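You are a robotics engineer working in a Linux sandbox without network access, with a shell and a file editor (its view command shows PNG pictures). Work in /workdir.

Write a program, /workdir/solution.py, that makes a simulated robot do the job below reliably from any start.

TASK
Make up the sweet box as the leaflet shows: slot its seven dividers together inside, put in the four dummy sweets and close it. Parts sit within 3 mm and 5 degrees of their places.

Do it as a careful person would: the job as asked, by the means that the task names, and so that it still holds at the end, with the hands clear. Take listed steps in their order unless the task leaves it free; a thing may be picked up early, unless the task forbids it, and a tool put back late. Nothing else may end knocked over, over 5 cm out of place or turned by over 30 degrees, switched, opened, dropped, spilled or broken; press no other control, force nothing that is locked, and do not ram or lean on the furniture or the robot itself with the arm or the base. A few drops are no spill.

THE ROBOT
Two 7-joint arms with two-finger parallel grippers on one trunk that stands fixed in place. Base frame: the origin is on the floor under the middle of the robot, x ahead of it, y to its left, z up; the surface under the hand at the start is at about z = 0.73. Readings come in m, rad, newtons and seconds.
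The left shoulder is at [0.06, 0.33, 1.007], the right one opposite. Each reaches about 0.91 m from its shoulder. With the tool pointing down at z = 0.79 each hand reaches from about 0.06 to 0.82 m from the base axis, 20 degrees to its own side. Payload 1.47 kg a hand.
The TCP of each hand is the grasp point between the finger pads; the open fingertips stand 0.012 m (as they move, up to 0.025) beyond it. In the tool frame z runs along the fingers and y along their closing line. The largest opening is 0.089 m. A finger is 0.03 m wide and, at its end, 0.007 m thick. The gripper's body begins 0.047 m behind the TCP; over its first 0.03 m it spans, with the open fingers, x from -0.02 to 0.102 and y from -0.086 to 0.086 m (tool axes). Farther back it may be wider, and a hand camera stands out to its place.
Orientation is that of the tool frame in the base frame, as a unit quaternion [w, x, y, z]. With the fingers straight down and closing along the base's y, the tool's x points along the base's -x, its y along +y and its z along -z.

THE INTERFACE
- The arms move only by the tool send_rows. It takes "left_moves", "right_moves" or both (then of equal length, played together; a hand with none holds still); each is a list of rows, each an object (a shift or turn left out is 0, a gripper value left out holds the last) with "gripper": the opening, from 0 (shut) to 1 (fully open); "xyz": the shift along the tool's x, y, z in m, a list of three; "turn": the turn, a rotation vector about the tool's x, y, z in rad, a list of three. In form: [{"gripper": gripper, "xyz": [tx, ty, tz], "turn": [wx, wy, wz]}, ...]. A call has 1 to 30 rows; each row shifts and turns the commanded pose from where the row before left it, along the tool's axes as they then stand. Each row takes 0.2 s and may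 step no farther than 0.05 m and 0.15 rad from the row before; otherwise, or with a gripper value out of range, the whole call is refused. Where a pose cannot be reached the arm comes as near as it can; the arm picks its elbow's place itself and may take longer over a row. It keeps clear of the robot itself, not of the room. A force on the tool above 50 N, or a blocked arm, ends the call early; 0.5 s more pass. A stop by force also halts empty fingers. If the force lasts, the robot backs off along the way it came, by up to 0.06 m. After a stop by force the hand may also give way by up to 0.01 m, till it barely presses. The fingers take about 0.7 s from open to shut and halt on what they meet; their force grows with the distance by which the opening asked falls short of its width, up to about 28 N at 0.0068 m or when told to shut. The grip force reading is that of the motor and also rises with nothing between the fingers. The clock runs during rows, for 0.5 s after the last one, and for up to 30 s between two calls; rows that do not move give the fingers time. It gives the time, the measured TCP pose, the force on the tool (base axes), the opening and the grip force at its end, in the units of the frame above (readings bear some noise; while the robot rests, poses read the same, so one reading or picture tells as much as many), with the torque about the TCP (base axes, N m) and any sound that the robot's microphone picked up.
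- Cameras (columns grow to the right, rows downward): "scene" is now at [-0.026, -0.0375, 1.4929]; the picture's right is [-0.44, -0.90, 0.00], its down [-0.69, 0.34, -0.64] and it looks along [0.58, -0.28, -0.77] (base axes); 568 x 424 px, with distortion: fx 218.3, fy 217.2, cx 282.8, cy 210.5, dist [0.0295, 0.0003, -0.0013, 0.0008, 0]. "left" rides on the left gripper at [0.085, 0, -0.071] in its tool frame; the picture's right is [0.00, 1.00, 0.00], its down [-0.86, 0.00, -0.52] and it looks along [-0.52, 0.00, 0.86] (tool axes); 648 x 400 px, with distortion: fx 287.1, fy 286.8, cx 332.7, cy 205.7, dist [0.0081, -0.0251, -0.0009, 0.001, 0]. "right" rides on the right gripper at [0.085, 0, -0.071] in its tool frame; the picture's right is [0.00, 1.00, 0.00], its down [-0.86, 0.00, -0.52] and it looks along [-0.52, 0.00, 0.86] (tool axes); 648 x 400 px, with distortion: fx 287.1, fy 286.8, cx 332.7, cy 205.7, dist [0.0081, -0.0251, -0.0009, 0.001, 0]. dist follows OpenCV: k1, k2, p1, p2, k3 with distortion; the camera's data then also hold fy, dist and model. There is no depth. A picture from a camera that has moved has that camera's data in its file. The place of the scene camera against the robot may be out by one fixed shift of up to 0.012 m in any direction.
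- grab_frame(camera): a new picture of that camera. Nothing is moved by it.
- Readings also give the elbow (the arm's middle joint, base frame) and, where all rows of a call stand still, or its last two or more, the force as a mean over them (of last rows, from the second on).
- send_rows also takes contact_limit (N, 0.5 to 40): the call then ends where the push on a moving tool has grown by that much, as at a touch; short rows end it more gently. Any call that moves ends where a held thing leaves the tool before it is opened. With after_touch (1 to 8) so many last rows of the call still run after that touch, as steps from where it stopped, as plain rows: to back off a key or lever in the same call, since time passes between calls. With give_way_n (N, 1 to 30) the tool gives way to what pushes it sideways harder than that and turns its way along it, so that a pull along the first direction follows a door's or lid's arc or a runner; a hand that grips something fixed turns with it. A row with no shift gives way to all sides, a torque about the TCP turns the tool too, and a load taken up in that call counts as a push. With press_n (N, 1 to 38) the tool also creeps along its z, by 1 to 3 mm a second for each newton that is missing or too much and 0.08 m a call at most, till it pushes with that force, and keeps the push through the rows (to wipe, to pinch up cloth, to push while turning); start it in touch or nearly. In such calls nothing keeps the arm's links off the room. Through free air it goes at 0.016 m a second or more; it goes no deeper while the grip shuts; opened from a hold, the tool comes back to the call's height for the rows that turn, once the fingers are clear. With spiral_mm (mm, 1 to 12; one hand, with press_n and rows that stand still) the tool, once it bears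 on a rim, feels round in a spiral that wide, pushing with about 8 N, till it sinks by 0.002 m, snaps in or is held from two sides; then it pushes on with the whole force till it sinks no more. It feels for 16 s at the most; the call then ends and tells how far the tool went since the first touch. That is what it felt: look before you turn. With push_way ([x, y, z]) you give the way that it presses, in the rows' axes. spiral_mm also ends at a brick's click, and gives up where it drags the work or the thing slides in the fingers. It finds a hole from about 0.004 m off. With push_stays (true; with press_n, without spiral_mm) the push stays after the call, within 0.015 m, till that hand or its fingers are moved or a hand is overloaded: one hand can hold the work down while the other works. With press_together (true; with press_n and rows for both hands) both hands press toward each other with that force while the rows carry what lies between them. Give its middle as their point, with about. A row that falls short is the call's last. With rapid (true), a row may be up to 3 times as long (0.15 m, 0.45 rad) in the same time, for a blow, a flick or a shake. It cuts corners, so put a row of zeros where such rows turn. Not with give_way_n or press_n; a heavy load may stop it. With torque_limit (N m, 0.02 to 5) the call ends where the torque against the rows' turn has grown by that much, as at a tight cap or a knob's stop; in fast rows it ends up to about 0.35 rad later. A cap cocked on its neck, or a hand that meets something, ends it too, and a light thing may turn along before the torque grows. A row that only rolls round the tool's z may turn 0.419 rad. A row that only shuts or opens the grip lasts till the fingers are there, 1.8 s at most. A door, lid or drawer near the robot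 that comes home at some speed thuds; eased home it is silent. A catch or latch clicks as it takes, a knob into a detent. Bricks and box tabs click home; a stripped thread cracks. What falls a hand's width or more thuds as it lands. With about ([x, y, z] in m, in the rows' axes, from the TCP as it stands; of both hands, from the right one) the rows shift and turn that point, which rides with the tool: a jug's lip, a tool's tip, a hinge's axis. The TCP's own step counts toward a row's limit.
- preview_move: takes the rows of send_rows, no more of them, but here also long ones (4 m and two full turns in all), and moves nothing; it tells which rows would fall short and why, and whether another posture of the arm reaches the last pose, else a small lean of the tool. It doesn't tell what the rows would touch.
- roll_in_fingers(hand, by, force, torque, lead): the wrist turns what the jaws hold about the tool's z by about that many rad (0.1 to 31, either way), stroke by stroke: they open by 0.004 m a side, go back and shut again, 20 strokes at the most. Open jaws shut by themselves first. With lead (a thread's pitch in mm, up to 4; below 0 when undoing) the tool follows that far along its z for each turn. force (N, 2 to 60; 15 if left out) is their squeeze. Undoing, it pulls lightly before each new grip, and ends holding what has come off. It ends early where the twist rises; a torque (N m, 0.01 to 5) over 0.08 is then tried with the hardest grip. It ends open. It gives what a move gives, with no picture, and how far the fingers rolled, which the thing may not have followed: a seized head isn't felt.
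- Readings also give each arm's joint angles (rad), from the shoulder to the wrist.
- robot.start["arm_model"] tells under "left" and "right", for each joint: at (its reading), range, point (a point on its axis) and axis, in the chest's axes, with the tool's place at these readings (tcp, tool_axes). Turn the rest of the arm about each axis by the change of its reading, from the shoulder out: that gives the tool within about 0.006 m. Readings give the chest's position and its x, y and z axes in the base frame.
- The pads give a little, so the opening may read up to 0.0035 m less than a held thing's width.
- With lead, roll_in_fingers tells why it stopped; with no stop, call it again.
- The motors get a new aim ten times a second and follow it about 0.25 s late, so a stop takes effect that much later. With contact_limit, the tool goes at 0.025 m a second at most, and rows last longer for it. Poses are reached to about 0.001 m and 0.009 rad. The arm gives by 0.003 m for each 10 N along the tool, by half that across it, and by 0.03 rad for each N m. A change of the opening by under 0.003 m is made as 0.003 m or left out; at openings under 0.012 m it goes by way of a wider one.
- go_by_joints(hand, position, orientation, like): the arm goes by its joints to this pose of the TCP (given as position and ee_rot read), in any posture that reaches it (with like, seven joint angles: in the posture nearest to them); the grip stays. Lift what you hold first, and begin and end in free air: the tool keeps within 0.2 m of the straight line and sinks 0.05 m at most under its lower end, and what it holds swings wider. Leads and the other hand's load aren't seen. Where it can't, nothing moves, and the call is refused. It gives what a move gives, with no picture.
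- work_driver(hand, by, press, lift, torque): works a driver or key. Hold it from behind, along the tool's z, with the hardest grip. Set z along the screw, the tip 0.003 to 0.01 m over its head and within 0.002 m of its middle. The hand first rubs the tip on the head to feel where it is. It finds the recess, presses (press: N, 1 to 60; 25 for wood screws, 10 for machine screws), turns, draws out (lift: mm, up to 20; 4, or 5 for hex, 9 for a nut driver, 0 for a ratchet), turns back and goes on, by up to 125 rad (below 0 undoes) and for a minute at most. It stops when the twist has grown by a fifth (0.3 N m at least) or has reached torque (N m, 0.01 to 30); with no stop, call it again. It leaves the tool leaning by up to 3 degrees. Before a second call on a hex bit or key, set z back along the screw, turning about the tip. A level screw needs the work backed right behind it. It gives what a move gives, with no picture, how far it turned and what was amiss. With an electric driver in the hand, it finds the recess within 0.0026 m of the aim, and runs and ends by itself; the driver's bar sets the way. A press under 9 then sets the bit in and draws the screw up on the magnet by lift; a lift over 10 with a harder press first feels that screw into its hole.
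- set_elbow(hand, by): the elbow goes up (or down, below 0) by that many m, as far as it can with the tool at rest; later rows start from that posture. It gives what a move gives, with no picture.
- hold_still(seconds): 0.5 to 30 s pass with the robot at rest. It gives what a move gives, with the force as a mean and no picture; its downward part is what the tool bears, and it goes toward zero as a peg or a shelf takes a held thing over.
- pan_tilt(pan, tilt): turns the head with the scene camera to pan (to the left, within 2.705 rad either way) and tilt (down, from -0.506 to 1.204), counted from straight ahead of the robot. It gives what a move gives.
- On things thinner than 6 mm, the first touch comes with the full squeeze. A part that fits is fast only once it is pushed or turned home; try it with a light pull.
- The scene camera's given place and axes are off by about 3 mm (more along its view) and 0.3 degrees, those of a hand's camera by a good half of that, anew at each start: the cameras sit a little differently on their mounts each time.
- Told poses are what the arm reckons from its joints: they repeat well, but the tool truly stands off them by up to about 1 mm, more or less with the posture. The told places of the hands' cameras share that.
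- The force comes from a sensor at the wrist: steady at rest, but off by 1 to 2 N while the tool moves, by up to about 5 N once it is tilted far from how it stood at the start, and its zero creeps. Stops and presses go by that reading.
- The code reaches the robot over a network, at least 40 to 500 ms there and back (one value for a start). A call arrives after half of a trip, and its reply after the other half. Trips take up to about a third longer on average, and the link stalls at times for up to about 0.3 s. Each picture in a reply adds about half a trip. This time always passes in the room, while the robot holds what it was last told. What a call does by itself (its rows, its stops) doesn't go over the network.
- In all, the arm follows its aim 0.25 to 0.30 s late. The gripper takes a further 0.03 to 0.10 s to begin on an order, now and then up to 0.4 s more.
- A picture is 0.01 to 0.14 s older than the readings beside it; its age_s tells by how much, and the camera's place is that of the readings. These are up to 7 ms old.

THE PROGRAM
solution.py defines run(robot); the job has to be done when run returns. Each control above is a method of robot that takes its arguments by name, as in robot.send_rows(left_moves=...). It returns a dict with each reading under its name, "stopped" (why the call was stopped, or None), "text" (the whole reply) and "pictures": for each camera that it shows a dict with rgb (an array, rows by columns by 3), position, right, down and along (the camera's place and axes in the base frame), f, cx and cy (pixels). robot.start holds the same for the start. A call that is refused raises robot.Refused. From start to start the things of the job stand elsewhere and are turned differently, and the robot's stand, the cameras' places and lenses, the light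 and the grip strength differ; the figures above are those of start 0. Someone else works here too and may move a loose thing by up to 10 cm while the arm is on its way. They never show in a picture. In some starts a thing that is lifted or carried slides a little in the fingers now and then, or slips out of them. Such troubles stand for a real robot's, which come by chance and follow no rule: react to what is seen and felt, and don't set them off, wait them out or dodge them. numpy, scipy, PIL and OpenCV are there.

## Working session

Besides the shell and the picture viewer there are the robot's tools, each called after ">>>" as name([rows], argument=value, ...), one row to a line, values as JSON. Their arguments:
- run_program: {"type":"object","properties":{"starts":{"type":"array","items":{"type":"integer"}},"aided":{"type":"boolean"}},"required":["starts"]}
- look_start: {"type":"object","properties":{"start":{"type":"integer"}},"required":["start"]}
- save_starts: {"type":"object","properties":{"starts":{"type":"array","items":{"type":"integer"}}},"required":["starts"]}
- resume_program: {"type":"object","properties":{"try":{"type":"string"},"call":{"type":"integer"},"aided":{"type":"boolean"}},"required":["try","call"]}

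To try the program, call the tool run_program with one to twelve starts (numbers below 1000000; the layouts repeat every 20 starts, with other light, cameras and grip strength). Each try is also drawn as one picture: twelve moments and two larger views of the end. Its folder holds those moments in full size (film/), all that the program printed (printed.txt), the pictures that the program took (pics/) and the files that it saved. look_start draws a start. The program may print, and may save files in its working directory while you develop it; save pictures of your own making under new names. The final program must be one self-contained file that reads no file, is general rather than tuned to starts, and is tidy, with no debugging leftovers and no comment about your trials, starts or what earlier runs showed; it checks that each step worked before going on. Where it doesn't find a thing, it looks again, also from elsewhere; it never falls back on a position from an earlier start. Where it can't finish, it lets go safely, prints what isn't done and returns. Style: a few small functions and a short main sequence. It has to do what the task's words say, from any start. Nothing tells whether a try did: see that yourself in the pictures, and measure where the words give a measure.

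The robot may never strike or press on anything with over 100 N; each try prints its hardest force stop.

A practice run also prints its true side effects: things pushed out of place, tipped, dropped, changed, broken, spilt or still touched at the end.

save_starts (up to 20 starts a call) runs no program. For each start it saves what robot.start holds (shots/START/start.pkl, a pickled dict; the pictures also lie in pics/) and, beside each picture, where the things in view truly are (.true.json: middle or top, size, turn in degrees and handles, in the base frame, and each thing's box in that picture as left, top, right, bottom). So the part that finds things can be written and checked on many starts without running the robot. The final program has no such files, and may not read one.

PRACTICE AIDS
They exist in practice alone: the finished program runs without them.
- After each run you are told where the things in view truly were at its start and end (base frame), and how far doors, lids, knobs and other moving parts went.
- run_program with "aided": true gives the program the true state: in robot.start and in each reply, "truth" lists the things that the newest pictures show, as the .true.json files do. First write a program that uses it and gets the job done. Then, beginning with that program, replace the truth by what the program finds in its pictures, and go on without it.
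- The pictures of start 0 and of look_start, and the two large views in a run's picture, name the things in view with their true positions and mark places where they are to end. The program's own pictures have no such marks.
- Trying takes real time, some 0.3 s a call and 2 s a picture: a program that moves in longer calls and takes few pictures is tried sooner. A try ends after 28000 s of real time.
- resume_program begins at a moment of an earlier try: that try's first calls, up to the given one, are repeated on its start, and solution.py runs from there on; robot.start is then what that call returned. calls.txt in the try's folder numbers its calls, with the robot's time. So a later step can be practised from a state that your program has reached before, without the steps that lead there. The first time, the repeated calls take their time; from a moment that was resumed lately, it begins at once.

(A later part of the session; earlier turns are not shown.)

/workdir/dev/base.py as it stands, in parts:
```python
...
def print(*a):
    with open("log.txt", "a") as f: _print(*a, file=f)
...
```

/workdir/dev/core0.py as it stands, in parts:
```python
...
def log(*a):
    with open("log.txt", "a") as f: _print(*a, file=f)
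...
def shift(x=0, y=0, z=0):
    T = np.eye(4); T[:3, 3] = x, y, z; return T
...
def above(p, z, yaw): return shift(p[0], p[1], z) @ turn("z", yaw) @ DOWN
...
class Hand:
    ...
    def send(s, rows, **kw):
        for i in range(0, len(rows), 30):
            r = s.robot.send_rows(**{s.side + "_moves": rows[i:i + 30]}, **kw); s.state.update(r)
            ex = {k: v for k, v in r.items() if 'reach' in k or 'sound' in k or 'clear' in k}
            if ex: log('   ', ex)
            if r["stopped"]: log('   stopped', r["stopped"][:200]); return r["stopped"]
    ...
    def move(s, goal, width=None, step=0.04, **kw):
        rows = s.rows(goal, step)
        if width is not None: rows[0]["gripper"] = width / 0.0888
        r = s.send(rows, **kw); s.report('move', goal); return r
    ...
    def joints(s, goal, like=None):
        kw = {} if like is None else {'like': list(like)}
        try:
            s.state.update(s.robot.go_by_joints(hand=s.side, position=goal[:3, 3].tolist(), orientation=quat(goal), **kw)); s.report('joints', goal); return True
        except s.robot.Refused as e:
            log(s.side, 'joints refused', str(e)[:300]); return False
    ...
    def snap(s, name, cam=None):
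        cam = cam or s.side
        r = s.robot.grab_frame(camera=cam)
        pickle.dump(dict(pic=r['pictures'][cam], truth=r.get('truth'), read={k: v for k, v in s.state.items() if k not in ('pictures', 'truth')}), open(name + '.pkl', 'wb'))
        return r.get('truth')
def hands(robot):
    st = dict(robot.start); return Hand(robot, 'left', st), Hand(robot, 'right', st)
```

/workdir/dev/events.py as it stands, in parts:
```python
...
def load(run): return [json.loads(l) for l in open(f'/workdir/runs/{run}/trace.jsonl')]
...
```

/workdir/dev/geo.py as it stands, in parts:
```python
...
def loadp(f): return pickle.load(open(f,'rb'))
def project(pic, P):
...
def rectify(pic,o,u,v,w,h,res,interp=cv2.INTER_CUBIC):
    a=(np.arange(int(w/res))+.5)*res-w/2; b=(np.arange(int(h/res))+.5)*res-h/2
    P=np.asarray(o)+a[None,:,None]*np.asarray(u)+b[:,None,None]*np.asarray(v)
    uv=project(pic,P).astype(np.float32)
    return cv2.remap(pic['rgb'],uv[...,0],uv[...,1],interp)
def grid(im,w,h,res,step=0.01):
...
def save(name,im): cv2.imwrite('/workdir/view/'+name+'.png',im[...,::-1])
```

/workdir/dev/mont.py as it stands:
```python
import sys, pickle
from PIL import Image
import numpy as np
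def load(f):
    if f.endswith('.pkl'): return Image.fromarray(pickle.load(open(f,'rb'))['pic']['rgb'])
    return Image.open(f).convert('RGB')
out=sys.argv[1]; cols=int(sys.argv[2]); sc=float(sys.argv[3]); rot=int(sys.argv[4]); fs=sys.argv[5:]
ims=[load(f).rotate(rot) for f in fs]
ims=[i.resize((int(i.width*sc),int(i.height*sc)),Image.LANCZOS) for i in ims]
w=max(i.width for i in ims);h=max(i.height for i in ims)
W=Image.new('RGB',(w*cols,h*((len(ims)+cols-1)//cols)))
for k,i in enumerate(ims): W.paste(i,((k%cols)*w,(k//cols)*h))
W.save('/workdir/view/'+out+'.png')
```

View /workdir/view/m.png

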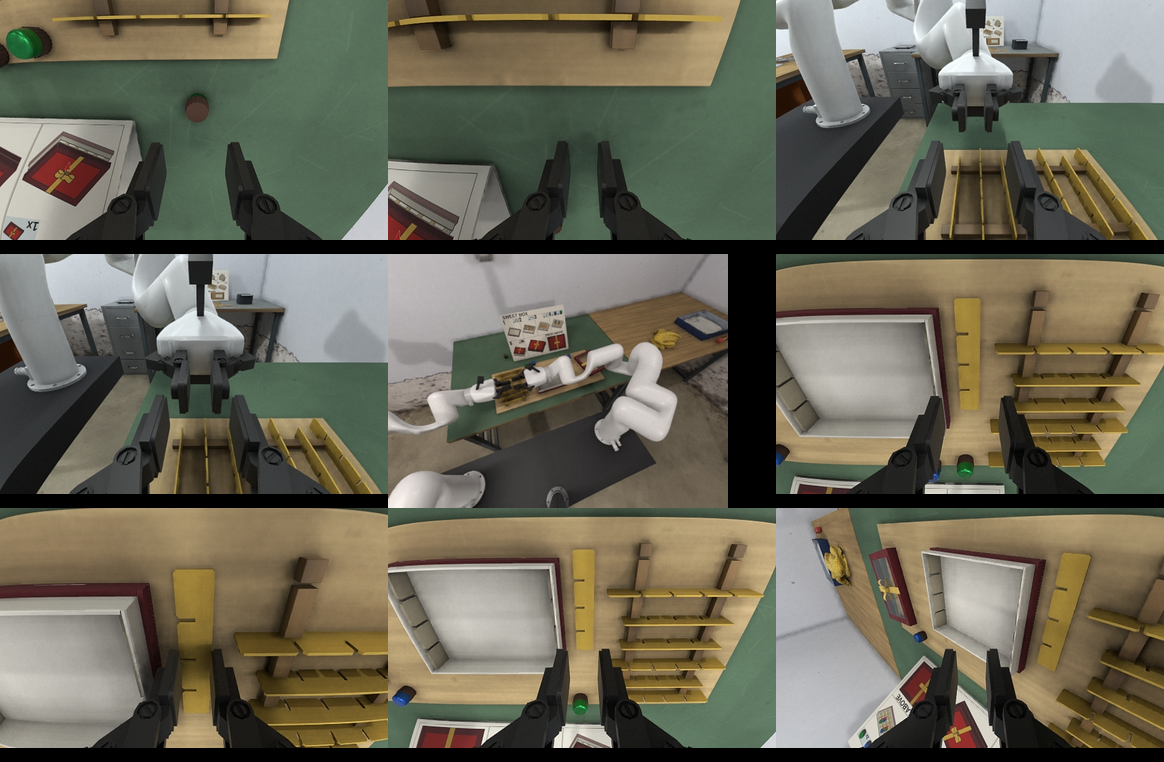

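```bash
cd /workdir/dev
python3 events.py $(ls ../runs | grep -E '^(009|010)') | grep -E 'slide|==' | cut -c1-200
cat > t2.py <<'E'
from geo import *
import json,glob
np.set_printoptions(suppress=True,linewidth=200,precision=2)
def samp(pic,P):
    uv=project(pic,P); H,W=pic['rgb'].shape[:2]
    ok=(uv[:,0]>2)&(uv[:,0]<W-3)&(uv[:,1]>2)&(uv[:,1]<H-3)
    if ok.sum()<0.5*len(P): return None
    c=pic['rgb'][uv[ok,1].round().astype(int),uv[ok,0].round().astype(int)].astype(float)
    return np.median(c,0)
def g(c,a,b,n=8): return np.array([[c[0]+x,c[1]+y,c[2]] for x in np.linspace(-a,a,n) for y in np.linspace(-b,b,n)])
def ch(c): return np.array([np.log(c[0]/c[1]),np.log(c[2]/c[1]),np.log(c[1])])
for s in range(0,40,2):
    st=loadp(f'/workdir/shots/{s}/start.pkl'); T=json.load(open(f'/workdir/shots/{s}/pics/000_scene.true.json'))['things']
    box=np.array([t for t in T if t['name']=='sweet box'][0]['centre']); out=''
    for cam in('scene','left','right'):
        pic=st['pictures'][cam]
        w=samp(pic,g([box[0]+.13,box[1],.739],.03,.12)); f=samp(pic,g([box[0],box[1],.742],.04,.06))
        out+=f' {cam} '+(str(ch(w)) if w is not None else '-')+(str(ch(f)) if f is not None else '-')
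    print(s,out)
print()
for r in ('008_start2','008_start5'):
  for n in 'rack0 over0 after3 sweet0 filled lid'.split():
    d=loadp(f'/workdir/runs/{r}/{n}.pkl'); pic=d['pic']; box=np.array([t for t in json.load(open(f'/workdir/shots/{r.split("start")[1]}/pics/000_scene.true.json'))['things'] if t['name']=='sweet box'][0]['centre'])
    w=samp(pic,g([box[0]+.1,box[1]+.1,.739],.015,.03))
    print(r,n,None if w is None else ch(w))
E
python3 t2.py
```

```text
== 009_start21
== 009_start22
== 009_start24
== 009_start25
   11 slide long divider [-0.6, 0.4, 25.6] -> [-0.3, -1.2, 25.4] 0 -> 1 z 0.8124
   45 slide short divider [-0.9, -0.3, 28.3] -> [1.0, -0.7, 28.0] 1 -> 0 z 0.83
   61 slide short divider [-0.3, 0.1, 28.3] -> [1.4, -0.9, 28.6] 0 -> 0 z 0.8296
   95 slide short divider [0.1, 0.3, 28.2] -> [1.8, -0.5, 27.7] 0 -> 0 z 0.8157
== 009_start26
   77 slide short divider [-0.0, 0.4, 28.2] -> [-0.5, -1.5, 27.3] 1 -> 0 z 0.8293
   93 slide short divider [-0.2, 0.8, 28.1] -> [-1.4, -1.3, 27.8] 1 -> 0 z 0.8298
== 009_start29
   75 slide short divider [-0.2, -0.9, 28.5] -> [-0.2, 0.0, 27.9] 2 -> 0 z 0.8299
== 009_start31
   92 slide short divider [-0.5, 0.6, 28.7] -> [0.3, 1.1, 30.6] 0 -> 0 z 0.8306
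   127 slide green dummy sweet [-1.0, -1.1, 29.8] -> [-0.8, -0.4, 33.5] 1 -> 0 z 0.8305
== 009_start35
   79 slide short divider [-0.1, 0.5, 28.1] -> [-0.5, -1.3, 28.0] 1 -> 0 z 0.816
== 009_start38
   66 slide short divider [-0.5, 0.1, 28.4] -> [-1.7, 0.5, 28.2] 0 -> 5 z 0.8052
   98 slide short divider [-0.7, -0.0, 27.4] -> [-2.1, 0.9, 26.3] 0 -> 8 z 0.8013
== 009_start41
== 009_start42
== 009_start44
== 010_start29
== 010_start38
   34 slide long divider [0.4, 0.2, 25.2] -> [0.6, 0.7, 27.6] 0 -> 0 z 0.8126
== 010_start42
   46 slide short divider [-0.2, -0.3, 22.5] -> [-0.7, 0.4, 24.4] 0 -> 0 z 0.8294
   61 slide short divider [0.4, 0.2, 22.5] -> [0.2, -0.3, 25.7] 0 -> 0 z 0.8297
0  scene [ 0.21 -0.32  4.62][ 0.08 -0.07  5.01] left [ 0.15 -0.29  4.82][ 0.01 -0.03  5.25] right [ 0.2  -0.36  4.86][ 0.07 -0.09  5.28]
2  scene [ 0.14 -0.27  4.81][ 0.01 -0.03  5.28] left [ 0.15 -0.28  4.86][ 0.02 -0.02  5.33] right [ 0.26 -0.36  4.45][ 0.1  -0.09  4.97]
4  scene [ 0.17 -0.35  4.78][ 0.03 -0.09  5.21] left [ 0.16 -0.3   4.74][ 0.02 -0.03  5.16] right [ 0.18 -0.32  4.72][ 0.03 -0.06  5.17]
6  scene [ 0.18 -0.28  4.56][ 0.04 -0.03  5.04] left [ 0.16 -0.34  4.64][ 0.02 -0.06  5.13] right [ 0.13 -0.28  4.81][ 0.01 -0.01  5.27]
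8  scene [ 0.14 -0.31  4.74][-0.   -0.03  5.07] left [ 0.19 -0.35  4.73][ 0.06 -0.07  5.1 ] right [ 0.2  -0.33  5.06][ 0.07 -0.07  5.36]
10  scene [ 0.22 -0.33  4.71][ 0.07 -0.07  5.17] left [ 0.16 -0.31  4.57][ 0.01 -0.03  5.01] right [ 0.19 -0.34  4.82][ 0.06 -0.07  5.24]
12  scene [ 0.18 -0.32  4.69][ 0.04 -0.05  5.11] left [ 0.16 -0.33  4.89][ 0.03 -0.06  5.27] right [ 0.16 -0.31  4.85][ 0.03 -0.05  5.28]
14  scene [ 0.19 -0.32  4.49][ 0.05 -0.04  4.93] left [ 0.18 -0.31  4.82][ 0.05 -0.04  5.21] right [ 0.16 -0.28  5.03][ 0.01 -0.04  5.42]
16  scene [ 0.17 -0.31  4.57][ 0.04 -0.05  5.  ] left [ 0.2  -0.32  4.81][ 0.05 -0.06  5.24] right [ 0.18 -0.34  4.98][ 0.04 -0.08  5.38]
18  scene [ 0.19 -0.32  4.67][ 0.04 -0.06  5.08] left [ 0.18 -0.37  4.67][ 0.05 -0.09  5.07] right [ 0.16 -0.33  4.95][ 0.02 -0.06  5.36]
20  scene [ 0.15 -0.33  4.55][ 0.   -0.07  4.97] left [ 0.15 -0.32  4.72][ 0.01 -0.05  5.16] right [ 0.17 -0.3   4.82][ 0.02 -0.02  5.25]
22  scene [ 0.18 -0.29  4.81][ 0.03 -0.04  5.27] left [ 0.05 -0.24  4.83][-0.08  0.01  5.26] right [ 0.17 -0.3   4.99][ 0.03 -0.06  5.39]
24  scene [ 0.15 -0.31  4.71][ 0.02 -0.05  5.14] left [ 0.13 -0.29  4.73][-0.01 -0.02  5.16] right [ 0.18 -0.32  4.7 ][ 0.04 -0.06  5.17]
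26  scene [ 0.18 -0.35  4.8 ][ 0.06 -0.08  5.06] left [ 0.16 -0.34  4.71][ 0.03 -0.06  5.  ] right [ 0.15 -0.23  4.82][0.01 0.04 5.14]
28  scene [ 0.17 -0.32  4.67][ 0.03 -0.04  5.08] left [ 0.13 -0.29  4.96][-0.   -0.03  5.34] right [ 0.13 -0.3   4.87][ 0.01 -0.03  5.23]
30  scene [ 0.17 -0.32  4.67][ 0.02 -0.06  5.11] left [ 0.18 -0.32  4.71][ 0.03 -0.06  5.18] right [ 0.22 -0.34  4.79][ 0.07 -0.08  5.22]
32  scene [ 0.17 -0.28  4.72][ 0.03 -0.02  5.1 ] left [ 0.15 -0.32  4.95][ 0.01 -0.05  5.36] right [ 0.15 -0.3   4.74][ 0.01 -0.03  5.12]
34  scene [ 0.18 -0.35  4.69][ 0.02 -0.06  5.09] left [ 0.17 -0.32  4.77][ 0.02 -0.05  5.16] right [ 0.16 -0.32  4.9 ][ 0.03 -0.04  5.27]
36  scene [ 0.14 -0.29  4.71][-0.   -0.02  5.18] left [ 0.18 -0.29  4.85][ 0.03 -0.04  5.32] right [ 0.13 -0.26  4.78][-0.01  0.01  5.27]
38  scene [ 0.15 -0.3   4.72][ 0.01 -0.03  5.05] left -- right [ 0.2  -0.33  4.89][ 0.08 -0.07  5.21]

008_start2 rack0 [ 0.22 -0.37  4.82]
008_start2 over0 None
008_start2 after3 [ 0.12 -0.13  4.48]
008_start2 sweet0 None
008_start2 filled [ 0.17 -0.19  3.88]
008_start2 lid None
008_start5 rack0 [ 0.18 -0.36  4.96]
008_start5 over0 None
008_start5 after3 [ 0.07 -0.18  4.68]
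008_start5 sweet0 [ 0.18 -0.35  4.85]
008_start5 filled [ 0.08 -0.12  4.52]
008_start5 lid None
```

```bash
cd /workdir/dev; cat > t3.py <<'E'
from geo import *
import glob
def uvl(rgb):
    l=np.log(cv2.GaussianBlur(rgb.astype(np.float32),(0,0),0.7)+6); return np.dstack([l[...,0]-l[...,1],l[...,2]-l[...,1],l[...,1]])
def balance(c):
    m=np.array([0.17,-0.3]); s=c[::4,::4].reshape(-1,3); s=s[s[:,2]>4.2]
    for r in(0.17,0.14,0.1,0.07):
        k=np.linalg.norm(s[:,:2]-m,axis=1)<r
        if k.sum()<30: return None
        m=np.median(s[k,:2],0)
    return np.r_[m,np.median(s[k,2])]
S=260; N=900
acc=np.zeros((N,N,4))
for f in sorted(glob.glob('/workdir/runs/008*/*.pkl')+glob.glob('/workdir/runs/01[23]*/*.pkl')):
    pic=loadp(f)['pic']; c=uvl(pic['rgb']); b=balance(c)
    if b is None: print(f); continue
    if 'start29' in f or 'start2/' in f: print(f[14:],b.round(2),end='; ')
    gx=np.abs(cv2.Laplacian(c,-1,ksize=3)).max(2)<0.5
    g2=(cv2.dilate(c,np.ones((3,3)))-cv2.erode(c,np.ones((3,3))))[...,:2].max(2)<0.08
    d=(c-b+[0.17,-0.3,0])[gx&g2]; col=pic['rgb'][gx&g2]
    x=np.clip((d[:,0]*S+N/2).astype(int),0,N-1); y=np.clip((N/2-d[:,1]*S-100).astype(int),0,N-1)
    np.add.at(acc,(y,x),np.c_[col,np.ones(len(x))])
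im=np.full((N,N,3),255.); k=acc[...,3]>3; im[k]=acc[k][:,:3]/acc[k][:,3:]
im=im.astype(np.uint8)
for t in np.arange(-1.5,1.6,0.25):
    x=int(t*S+N/2); y=int(N/2-t*S-100); im[::4,x]=(0,200,255)
    if 0<=y<N: im[y,::4]=(0,200,255)
    cv2.putText(im,f'{t:.2f}',(x,N-5),0,0.4,(0,0,0)); cv2.putText(im,f'{t:.2f}',(2,y),0,0.4,(0,0,0))
save('m',im)
E
python3 t3.py | cut -c1-2500
```

```text
008_start2/after0.pkl [ 0.22 -0.34  4.71]; 008_start2/after1.pkl [ 0.22 -0.35  4.64]; 008_start2/after2.pkl [ 0.22 -0.34  4.69]; 008_start2/after3.pkl [ 0.22 -0.34  4.7 ]; 008_start2/after4.pkl [ 0.22 -0.34  4.72]; 008_start2/after5.pkl [ 0.22 -0.34  4.68]; 008_start2/after6.pkl [ 0.22 -0.33  4.84]; 008_start2/done.pkl [ 0.22 -0.34  4.83]; 008_start2/filled.pkl [ 0.22 -0.34  4.73]; 008_start2/held0.pkl [ 0.22 -0.35  4.71]; 008_start2/held1.pkl [ 0.22 -0.34  4.7 ]; 008_start2/held2.pkl [ 0.22 -0.34  4.76]; 008_start2/held3.pkl [ 0.22 -0.34  4.74]; 008_start2/held4.pkl [ 0.22 -0.34  4.71]; 008_start2/held5.pkl [ 0.22 -0.34  4.69]; 008_start2/held6.pkl [ 0.22 -0.33  4.81]; 008_start2/leaf_4.pkl [ 0.22 -0.34  4.75]; 008_start2/lid.pkl [ 0.22 -0.33  4.61]; 008_start2/lidgrip.pkl [ 0.22 -0.33  4.6 ]; 008_start2/lidover.pkl [ 0.22 -0.34  4.76]; 008_start2/over0.pkl [ 0.22 -0.35  4.64]; 008_start2/over1.pkl [ 0.22 -0.35  4.73]; 008_start2/over2.pkl [ 0.22 -0.34  4.71]; 008_start2/over3.pkl [ 0.22 -0.34  4.74]; 008_start2/over4.pkl [ 0.22 -0.34  4.72]; 008_start2/over5.pkl [ 0.22 -0.34  4.73]; 008_start2/over6.pkl [ 0.22 -0.34  4.75]; 008_start2/rack0.pkl [ 0.23 -0.34  4.73]; 008_start2/rack3.pkl [ 0.22 -0.34  4.73]; 008_start2/sover0.pkl [ 0.22 -0.34  4.79]; 008_start2/sover1.pkl [ 0.22 -0.34  4.78]; 008_start2/sover2.pkl [ 0.22 -0.34  4.8 ]; 008_start2/sover3.pkl [ 0.22 -0.34  4.74]; 008_start2/sweet0.pkl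 [ 0.22 -0.34  4.68]; 008_start2/sweet1.pkl [ 0.22 -0.34  4.64]; 008_start2/sweet2.pkl [ 0.22 -0.34  4.76]; 008_start2/sweet3.pkl [ 0.22 -0.34  4.76]; 012_start29/g0.pkl [ 0.14 -0.29  4.89]; 012_start29/g1.pkl [ 0.14 -0.29  4.9 ]; 012_start29/g2.pkl [ 0.13 -0.28  5.03]; 012_start29/g3.pkl [ 0.13 -0.29  4.89]; 012_start29/g4.pkl [ 0.13 -0.28  4.93]; 012_start29/sc0.pkl [ 0.15 -0.29  4.68]; 012_start29/sc1.pkl [ 0.16 -0.3   4.64]; 012_start29/t0.pkl [ 0.28 -0.36  4.97]; 012_start29/t1.pkl [ 0.29 -0.36  4.9 ]; 012_start29/t2.pkl [ 0.28 -0.36  4.84]; 012_start29/t3.pkl [ 0.28 -0.36  4.9 ]; 
```

View /workdir/view/m.png

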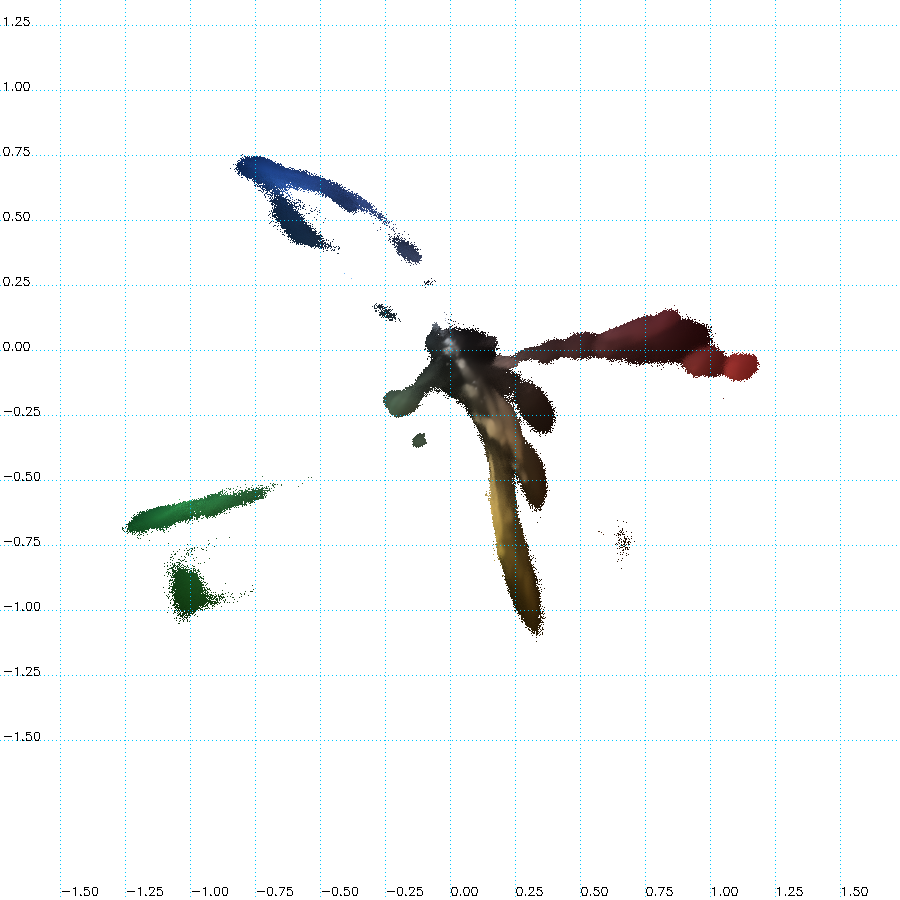

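```bash
cd /workdir/dev
cat > ex10.py <<'E'
LIKE = [.27, -.744, -.538, 2.482, -.358, 1.346, -1.62]
def home(h): h.joints(above((0.33, h.sign * 0.45), 1.0, h.sign * 90), LIKE)
def run(robot):
    L, R = hands(robot)
    for h in (L, R): h.move(shift(z=0.02) @ h.pose, 0.0888); home(h)
    tr = L.snap('scene', 'scene')
    box = np.array([t for t in tr if t['name'] == 'sweet box'][0]['centre'][:2])
    last = L
    for name, o in (('rack', (0.035, 0.235)), ('farleft', (0.17, 0.22)), ('box', (0, 0)), ('behind', (0.14, 0)), ('right', (0.05, -0.26))):
        p = box + o
        h = L if p[1] > 0 else R
        if h is not last: home(last); last = h
        az = np.degrees(np.arctan2(p[1] - h.sign * 0.33, p[0] - 0.06))
        yaw = h.sign * max(0, h.sign * az + 15)
        for k, d in enumerate(((-0.06, 0.06), (-0.06, -0.06), (0.02, 0))):
            h.move(above(p + d, 0.92, yaw)); h.send([{'xyz': [0, 0, 0]}]); h.snap(f'{name}{k}')
E
cat core0.py ex10.py > ../solution.py
```

```text
(no output)
```

>>> run_program(starts=[27,28,29,39,22,24], aided=true)

```text
start 27: the program ran to its end; ended at 51 s after 51 calls; force stops 0; side effects: none; picture: runs/014_start27/film.png
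truly, at the start (base frame, m): long divider middle [0.428, 0.08, 0.751], turned -90.0 degrees; long divider middle [0.536, 0.08, 0.751], turned -90.0 degrees; long divider middle [0.608, 0.08, 0.751], turned -90.0 degrees; short divider middle [0.392, 0.08, 0.751], turned -90.0 degrees; short divider middle [0.464, 0.08, 0.751], turned -90.0 degrees; short divider middle [0.5, 0.08, 0.751], turned -90.0 degrees; short divider middle [0.572, 0.08, 0.751], turned -90.0 degrees; green dummy sweet middle [0.625, -0.043, 0.753], turned -107.0 degrees; blue dummy sweet middle [0.609, -0.351, 0.753], turned -94.0 degrees; green dummy sweet middle [0.695, 0.109, 0.744], turned -105.0 degrees; blue dummy sweet middle [0.634, -0.096, 0.753], turned -85.0 degrees; window lid middle [0.507, -0.47, 0.758], turned 10.0 degrees; sweet box middle [0.465, -0.155, 0.755], turned -90.0 degrees; divider board middle [0.5, -0.155, 0.739], turned -90.0 degrees; sweet box leaflet middle [0.807, -0.184, 0.863], turned -92.0 degrees
truly, at the end (base frame, m): long divider middle [0.428, 0.08, 0.751], turned -90.0 degrees; long divider middle [0.536, 0.08, 0.751], turned -90.0 degrees; long divider middle [0.608, 0.08, 0.751], turned -90.0 degrees; short divider middle [0.392, 0.08, 0.751], turned -90.0 degrees; short divider middle [0.464, 0.08, 0.751], turned -90.0 degrees; short divider middle [0.5, 0.08, 0.751], turned -90.0 degrees; short divider middle [0.572, 0.08, 0.751], turned -90.0 degrees; green dummy sweet middle [0.625, -0.043, 0.753], turned -107.0 degrees; blue dummy sweet middle [0.609, -0.351, 0.753], turned -94.0 degrees; green dummy sweet middle [0.695, 0.109, 0.744], turned -105.0 degrees; blue dummy sweet middle [0.634, -0.096, 0.753], turned -85.0 degrees; window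 lid middle [0.507, -0.47, 0.758], turned 10.0 degrees; sweet box middle [0.465, -0.155, 0.755], turned -90.0 degrees; divider board middle [0.5, -0.155, 0.739], turned -90.0 degrees; sweet box leaflet middle [0.807, -0.184, 0.863], turned -92.0 degrees

start 28: the program ran to its end; ended at 47 s after 51 calls; force stops 0; side effects: none; picture: runs/014_start28/film.png
truly, at the start (base frame, m): long divider middle [0.328, 0.03, 0.751], turned -90.0 degrees; long divider middle [0.436, 0.03, 0.751], turned -90.0 degrees; long divider middle [0.508, 0.03, 0.751], turned -90.0 degrees; short divider middle [0.292, 0.03, 0.751], turned -90.0 degrees; short divider middle [0.364, 0.03, 0.751], turned -90.0 degrees; short divider middle [0.4, 0.03, 0.751], turned -90.0 degrees; short divider middle [0.472, 0.03, 0.751], turned -90.0 degrees; green dummy sweet middle [0.597, 0.107, 0.744], turned 135.0 degrees; blue dummy sweet middle [0.501, -0.433, 0.753], turned 53.0 degrees; green dummy sweet middle [0.522, -0.258, 0.753], turned -36.0 degrees; blue dummy sweet middle [0.516, -0.314, 0.753], turned 11.0 degrees; window lid middle [0.325, -0.517, 0.758], turned 93.0 degrees; sweet box middle [0.365, -0.205, 0.755], turned -90.0 degrees; divider board middle [0.4, -0.205, 0.739], turned -90.0 degrees; sweet box leaflet middle [0.704, -0.28, 0.863], turned -78.0 degrees
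truly, at the end (base frame, m): long divider middle [0.328, 0.03, 0.751], turned -90.0 degrees; long divider middle [0.436, 0.03, 0.751], turned -90.0 degrees; long divider middle [0.508, 0.03, 0.751], turned -90.0 degrees; short divider middle [0.292, 0.03, 0.751], turned -90.0 degrees; short divider middle [0.364, 0.03, 0.751], turned -90.0 degrees; short divider middle [0.4, 0.03, 0.751], turned -90.0 degrees; short divider middle [0.472, 0.03, 0.751], turned -90.0 degrees; green dummy sweet middle [0.597, 0.107, 0.744], turned 135.0 degrees; blue dummy sweet middle [0.501, -0.433, 0.753], turned 53.0 degrees; green dummy sweet middle [0.522, -0.258, 0.753], turned -36.0 degrees; blue dummy sweet middle [0.516, -0.314, 0.753], turned 11.0 degrees; window lid middle [0.325, -0.517, 0.758], turned 93.0 degrees; sweet box middle [0.365, -0.205, 0.755], turned -90.0 degrees; divider board middle [0.4, -0.205, 0.739], turned -90.0 degrees; sweet box leaflet middle [0.704, -0.28, 0.863], turned -78.0 degrees

start 29: the program crashed; ended at 6 s after 5 calls; force stops 0; side effects: none; picture: runs/014_start29/film.png
truly, at the start (base frame, m): long divider middle [0.478, 0.18, 0.751], turned -90.0 degrees; long divider middle [0.586, 0.18, 0.751], turned -90.0 degrees; long divider middle [0.658, 0.18, 0.751], turned -90.0 degrees; short divider middle [0.442, 0.18, 0.751], turned -90.0 degrees; short divider middle [0.514, 0.18, 0.751], turned -90.0 degrees; short divider middle [0.55, 0.18, 0.751], turned -90.0 degrees; short divider middle [0.622, 0.18, 0.751], turned -90.0 degrees; green dummy sweet middle [0.65, 0.035, 0.753], turned 90.0 degrees; blue dummy sweet middle [0.637, -0.21, 0.753], turned -37.0 degrees; green dummy sweet middle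 [0.634, -0.151, 0.753], turned -134.0 degrees; blue dummy sweet middle [0.65, -0.025, 0.753], turned 90.0 degrees; window lid middle [0.484, -0.308, 0.758], turned 143.0 degrees; sweet box middle [0.515, -0.055, 0.755], turned -90.0 degrees; divider board middle [0.55, -0.055, 0.739], turned -90.0 degrees
truly, at the end (base frame, m): long divider middle [0.478, 0.18, 0.751], turned -90.0 degrees; long divider middle [0.586, 0.18, 0.751], turned -90.0 degrees; long divider middle [0.658, 0.18, 0.751], turned -90.0 degrees; short divider middle [0.442, 0.18, 0.751], turned -90.0 degrees; short divider middle [0.514, 0.18, 0.751], turned -90.0 degrees; short divider middle [0.55, 0.18, 0.751], turned -90.0 degrees; short divider middle [0.622, 0.18, 0.751], turned -90.0 degrees; green dummy sweet middle [0.65, 0.035, 0.753], turned 90.0 degrees; blue dummy sweet middle [0.637, -0.21, 0.753], turned -37.0 degrees; green dummy sweet middle [0.634, -0.151, 0.753], turned -134.0 degrees; blue dummy sweet middle [0.65, -0.025, 0.753], turned 90.0 degrees; window lid middle [0.484, -0.308, 0.758], turned 143.0 degrees
Traceback (most recent call last):
  File "solution.py", line 71, in run
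    box = np.array([t for t in tr if t['name'] == 'sweet box'][0]['centre'][:2])
                   ~~~~~~~~~~~~~~~~~~~~~~~~~~~~~~~~~~~~~~~~~~~^^^
IndexError: list index out of range

start 39: the program crashed; ended at 7 s after 5 calls; force stops 0; side effects: none; picture: runs/014_start39/film.png
truly, at the start (base frame, m): long divider middle [0.328, 0.18, 0.751], turned -90.0 degrees; long divider middle [0.436, 0.18, 0.751], turned -90.0 degrees; long divider middle [0.508, 0.18, 0.751], turned -90.0 degrees; short divider middle [0.292, 0.18, 0.751], turned -90.0 degrees; short divider middle [0.364, 0.18, 0.751], turned -90.0 degrees; short divider middle [0.4, 0.18, 0.751], turned -90.0 degrees; short divider middle [0.472, 0.18, 0.751], turned -90.0 degrees; green dummy sweet middle [0.603, 0.26, 0.744], turned -63.0 degrees; blue dummy sweet middle [0.537, -0.019, 0.753], turned 90.0 degrees; green dummy sweet middle [0.527, -0.214, 0.753], turned -21.0 degrees; blue dummy sweet middle [0.485, -0.044, 0.753], turned 23.0 degrees; window lid middle [0.362, -0.357, 0.758], turned -26.0 degrees; sweet box middle [0.365, -0.055, 0.755], turned -90.0 degrees; divider board middle [0.4, -0.055, 0.739], turned -90.0 degrees; sweet box leaflet middle [0.709, -0.018, 0.863], turned -100.0 degrees
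truly, at the end (base frame, m): long divider middle [0.328, 0.18, 0.751], turned -90.0 degrees; long divider middle [0.436, 0.18, 0.751], turned -90.0 degrees; long divider middle [0.508, 0.18, 0.751], turned -90.0 degrees; short divider middle [0.292, 0.18, 0.751], turned -90.0 degrees; short divider middle [0.364, 0.18, 0.751], turned -90.0 degrees; short divider middle [0.4, 0.18, 0.751], turned -90.0 degrees; short divider middle [0.472, 0.18, 0.751], turned -90.0 degrees; green dummy sweet middle [0.603, 0.26, 0.744], turned -63.0 degrees; blue dummy sweet middle [0.537, -0.019, 0.753], turned 90.0 degrees; green dummy sweet middle [0.527, -0.214, 0.753], turned -21.0 degrees; blue dummy sweet middle [0.485, -0.044, 0.753], turned 23.0 degrees; window lid middle [0.362, -0.357, 0.758], turned -26.0 degrees
Traceback (most recent call last):
  File "solution.py", line 71, in run
    box = np.array([t for t in tr if t['name'] == 'sweet box'][0]['centre'][:2])
                   ~~~~~~~~~~~~~~~~~~~~~~~~~~~~~~~~~~~~~~~~~~~^^^
IndexError: list index out of range

start 22: the program ran to its end; ended at 52 s after 51 calls; force stops 0; side effects: none; picture: runs/014_start22/film.png
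truly, at the start (base frame, m): long divider middle [0.328, 0.08, 0.751], turned -90.0 degrees; long divider middle [0.436, 0.08, 0.751], turned -90.0 degrees; long divider middle [0.508, 0.08, 0.751], turned -90.0 degrees; short divider middle [0.292, 0.08, 0.751], turned -90.0 degrees; short divider middle [0.364, 0.08, 0.751], turned -90.0 degrees; short divider middle [0.4, 0.08, 0.751], turned -90.0 degrees; short divider middle [0.472, 0.08, 0.751], turned -90.0 degrees; green dummy sweet middle [0.535, -0.341, 0.753], turned 69.0 degrees; blue dummy sweet middle [0.506, -0.276, 0.753], turned 46.0 degrees; green dummy sweet middle [0.5, -0.185, 0.753], turned 90.0 degrees; blue dummy sweet middle [0.512, -0.11, 0.753], turned 124.0 degrees; window lid middle [0.373, -0.43, 0.758], turned -177.0 degrees; sweet box middle [0.365, -0.155, 0.755], turned -90.0 degrees; divider board middle [0.4, -0.155, 0.739], turned -90.0 degrees; sweet box leaflet middle [0.692, -0.156, 0.863], turned -97.0 degrees
truly, at the end (base frame, m): long divider middle [0.328, 0.08, 0.751], turned -90.0 degrees; long divider middle [0.436, 0.08, 0.751], turned -90.0 degrees; long divider middle [0.508, 0.08, 0.751], turned -90.0 degrees; short divider middle [0.292, 0.08, 0.751], turned -90.0 degrees; short divider middle [0.364, 0.08, 0.751], turned -90.0 degrees; short divider middle [0.4, 0.08, 0.751], turned -90.0 degrees; short divider middle [0.472, 0.08, 0.751], turned -90.0 degrees; green dummy sweet middle [0.535, -0.341, 0.753], turned 69.0 degrees; blue dummy sweet middle [0.506, -0.276, 0.753], turned 46.0 degrees; green dummy sweet middle [0.5, -0.185, 0.753], turned 90.0 degrees; blue dummy sweet middle [0.512, -0.11, 0.753], turned 124.0 degrees; window lid middle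 [0.373, -0.43, 0.758], turned -177.0 degrees; sweet box middle [0.365, -0.155, 0.755], turned -90.0 degrees; divider board middle [0.4, -0.155, 0.739], turned -90.0 degrees; sweet box leaflet middle [0.692, -0.156, 0.863], turned -97.0 degrees

start 24: the program crashed; ended at 7 s after 5 calls; force stops 0; side effects: none; picture: runs/014_start24/film.png
truly, at the start (base frame, m): long divider middle [0.328, 0.18, 0.751], turned -90.0 degrees; long divider middle [0.436, 0.18, 0.751], turned -90.0 degrees; long divider middle [0.508, 0.18, 0.751], turned -90.0 degrees; short divider middle [0.292, 0.18, 0.751], turned -90.0 degrees; short divider middle [0.364, 0.18, 0.751], turned -90.0 degrees; short divider middle [0.4, 0.18, 0.751], turned -90.0 degrees; short divider middle [0.472, 0.18, 0.751], turned -90.0 degrees; green dummy sweet middle [0.538, 0.003, 0.753], turned -80.0 degrees; blue dummy sweet middle [0.488, -0.233, 0.753], turned -45.0 degrees; green dummy sweet middle [0.501, -0.05, 0.753], turned -108.0 degrees; blue dummy sweet middle [0.509, -0.129, 0.753], turned -79.0 degrees; window lid middle [0.329, -0.265, 0.758], turned 178.0 degrees; sweet box middle [0.365, -0.055, 0.755], turned -90.0 degrees; divider board middle [0.4, -0.055, 0.739], turned -90.0 degrees; sweet box leaflet middle [0.69, -0.174, 0.863], turned -85.0 degrees
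truly, at the end (base frame, m): long divider middle [0.328, 0.18, 0.751], turned -90.0 degrees; long divider middle [0.436, 0.18, 0.751], turned -90.0 degrees; long divider middle [0.508, 0.18, 0.751], turned -90.0 degrees; short divider middle [0.292, 0.18, 0.751], turned -90.0 degrees; short divider middle [0.364, 0.18, 0.751], turned -90.0 degrees; short divider middle [0.4, 0.18, 0.751], turned -90.0 degrees; short divider middle [0.472, 0.18, 0.751], turned -90.0 degrees; green dummy sweet middle [0.538, 0.003, 0.753], turned -80.0 degrees; blue dummy sweet middle [0.488, -0.233, 0.753], turned -45.0 degrees; green dummy sweet middle [0.501, -0.05, 0.753], turned -108.0 degrees; blue dummy sweet middle [0.509, -0.129, 0.753], turned -79.0 degrees; window lid middle [0.329, -0.265, 0.758], turned 178.0 degrees
Traceback (most recent call last):
  File "solution.py", line 71, in run
    box = np.array([t for t in tr if t['name'] == 'sweet box'][0]['centre'][:2])
                   ~~~~~~~~~~~~~~~~~~~~~~~~~~~~~~~~~~~~~~~~~~~^^^
IndexError: list index out of range
```

```bash
cd /workdir/dev; python3 mont.py m 3 0.8 0 ../runs/014_start{29,24,27}/scene.pkl ../runs/014_start27/{rack2,farleft2,behind2} 2>/dev/null || python3 mont.py m 3 0.8 0 ../runs/014_start{29,24,27}/scene.pkl ../runs/014_start27/{rack0,rack2,farleft2,behind2,right2}.pkl ../runs/014_start28/farleft2.pkl; python3 - <<'E'
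import pickle
for s in range(20):
    st=pickle.load(open(f'/workdir/shots/{s}/start.pkl','rb'))
    print(s,[k for k in st if 'head' in k] if s==0 else '',st.get('head pan, tilt'),st['pictures']['scene']['position'],end=' | ')
E
```

```text
0 ['head pan, tilt'] [-0.459, 0.873] [-0.026  -0.0375  1.4929] | 1  [-0.202, 0.984] [-0.0263 -0.0156  1.4839] | 2  [-0.23, 1.031] [-0.0301 -0.0168  1.4803] | 3  [-0.134, 0.991] [-0.026  -0.0103  1.4833] | 4  [-0.126, 1.047] [-0.03   -0.0092  1.4792] | 5  [-0.44, 1.133] [-0.0423 -0.0281  1.4733] | 6  [-0.232, 0.946] [-0.0242 -0.0185  1.4869] | 7  [-0.358, 0.965] [-0.0284 -0.0276  1.4853] | 8  [-0.407, 1.028] [-0.034  -0.0293  1.4806] | 9  [-0.07, 0.942] [-0.0221 -0.0056  1.4871] | 10  [-0.368, 1.058] [-0.035  -0.0259  1.4784] | 11  [-0.204, 0.984] [-0.0263 -0.0156  1.4839] | 12  [-0.293, 1.063] [-0.0335 -0.0206  1.4781] | 13  [-0.234, 0.951] [-0.0246 -0.0185  1.4865] | 14  [-0.367, 0.976] [-0.0293 -0.0279  1.4845] | 15  [-0.096, 0.951] [-0.0229 -0.0077  1.4864] | 16  [-0.312, 1.012] [-0.0304 -0.0232  1.4817] | 17  [-0.33, 0.962] [-0.0275 -0.0256  1.4856] | 18  [-0.398, 0.997] [-0.0315 -0.0296  1.483 ] | 19  [-0.152, 1.031] [-0.029  -0.0112  1.4804] | 
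```

View /workdir/view/m.png

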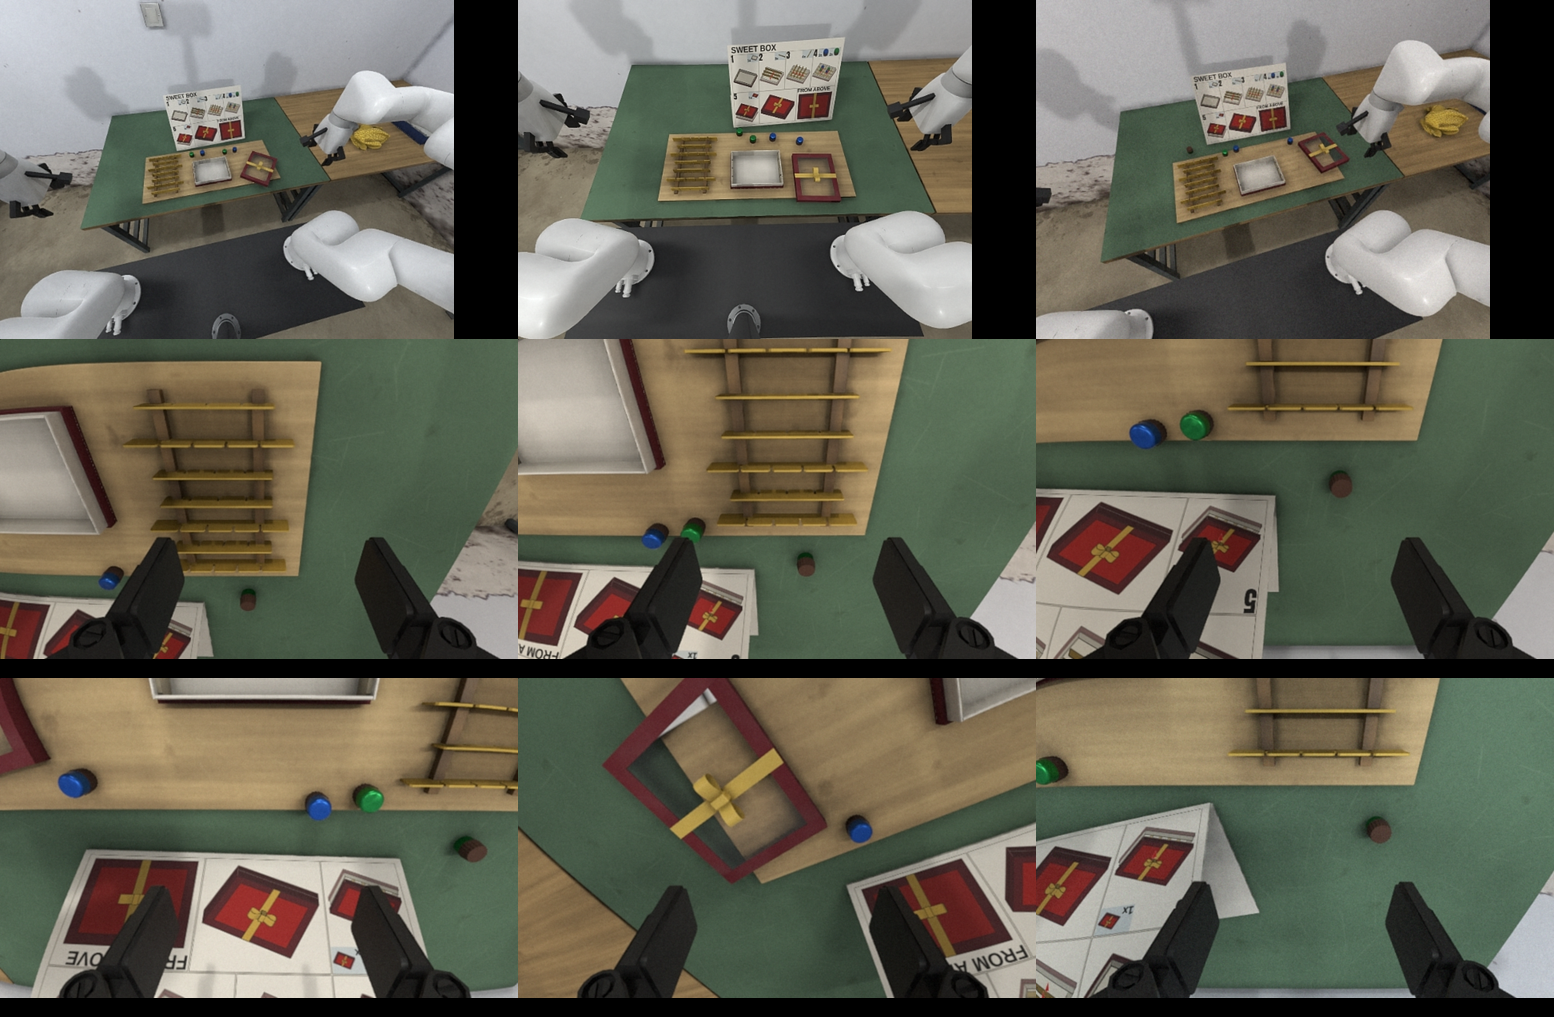

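```bash
cd /workdir/dev; cat > t4.py <<'E'
from geo import *
ims=[]
d=loadp('/workdir/runs/014_start27/rack0.pkl'); 
def side(f,c,w=0.05,res=0.00012):
    pic=loadp(f)['pic']; r=np.array(c)-pic['position']; r[2]=0; r/=np.linalg.norm(r)
    return grid(rectify(pic,c,[r[1],-r[0],0],[0,0,-1],w,w,res),w,w,res,0.005)
a=side('/workdir/runs/008_start2/after0.pkl',[0.5,-0.185,0.753])
b=side('/workdir/runs/008_start2/after0.pkl',[0.512,-0.11,0.753])
c=side('/workdir/runs/014_start27/behind0.pkl',[0.695,0.109,0.744])
pic=loadp('/workdir/runs/008_start2/lid.pkl')['pic']; y=np.radians(-177)
l=grid(rectify(pic,[0.373,-0.43,0.761],[np.cos(y),np.sin(y),0],[np.sin(y),-np.cos(y),0],0.22,0.17,0.0004),0.22,0.17,0.0004)
pic=loadp('/workdir/runs/014_start24/scene.pkl')['pic']; y=np.radians(-85); u=np.array([np.cos(y),np.sin(y),0]); n=np.array([-np.sin(y),np.cos(y),0])
im=cv2.resize(pic['rgb'],None,fx=3,fy=3,interpolation=cv2.INTER_CUBIC)
for back,col in((-0.0965,(255,0,0)),(0.0,(255,255,0)),(0.03,(0,255,255)),(0.0965,(255,0,255))):
    z=0.73 if back<-0.09 else 0.995
    for s in(-1,1):
        p=project(pic,(np.array([0.69,-0.174,z])+s*0.21*u+back*n)[None])[0]; cv2.circle(im,tuple(((p+.5)*3).astype(int)),3,col,-1)
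im=im[90:90+425,700:1400]
top=np.hstack([a,b,c]); bot=np.hstack([l[:425],im]); W=max(top.shape[1],bot.shape[1])
pad=lambda i: np.pad(i,((0,0),(0,W-i.shape[1]),(0,0)))
save('m',np.vstack([pad(top),pad(bot)]))
E
python3 t4.py
```

```text
(no output)
```

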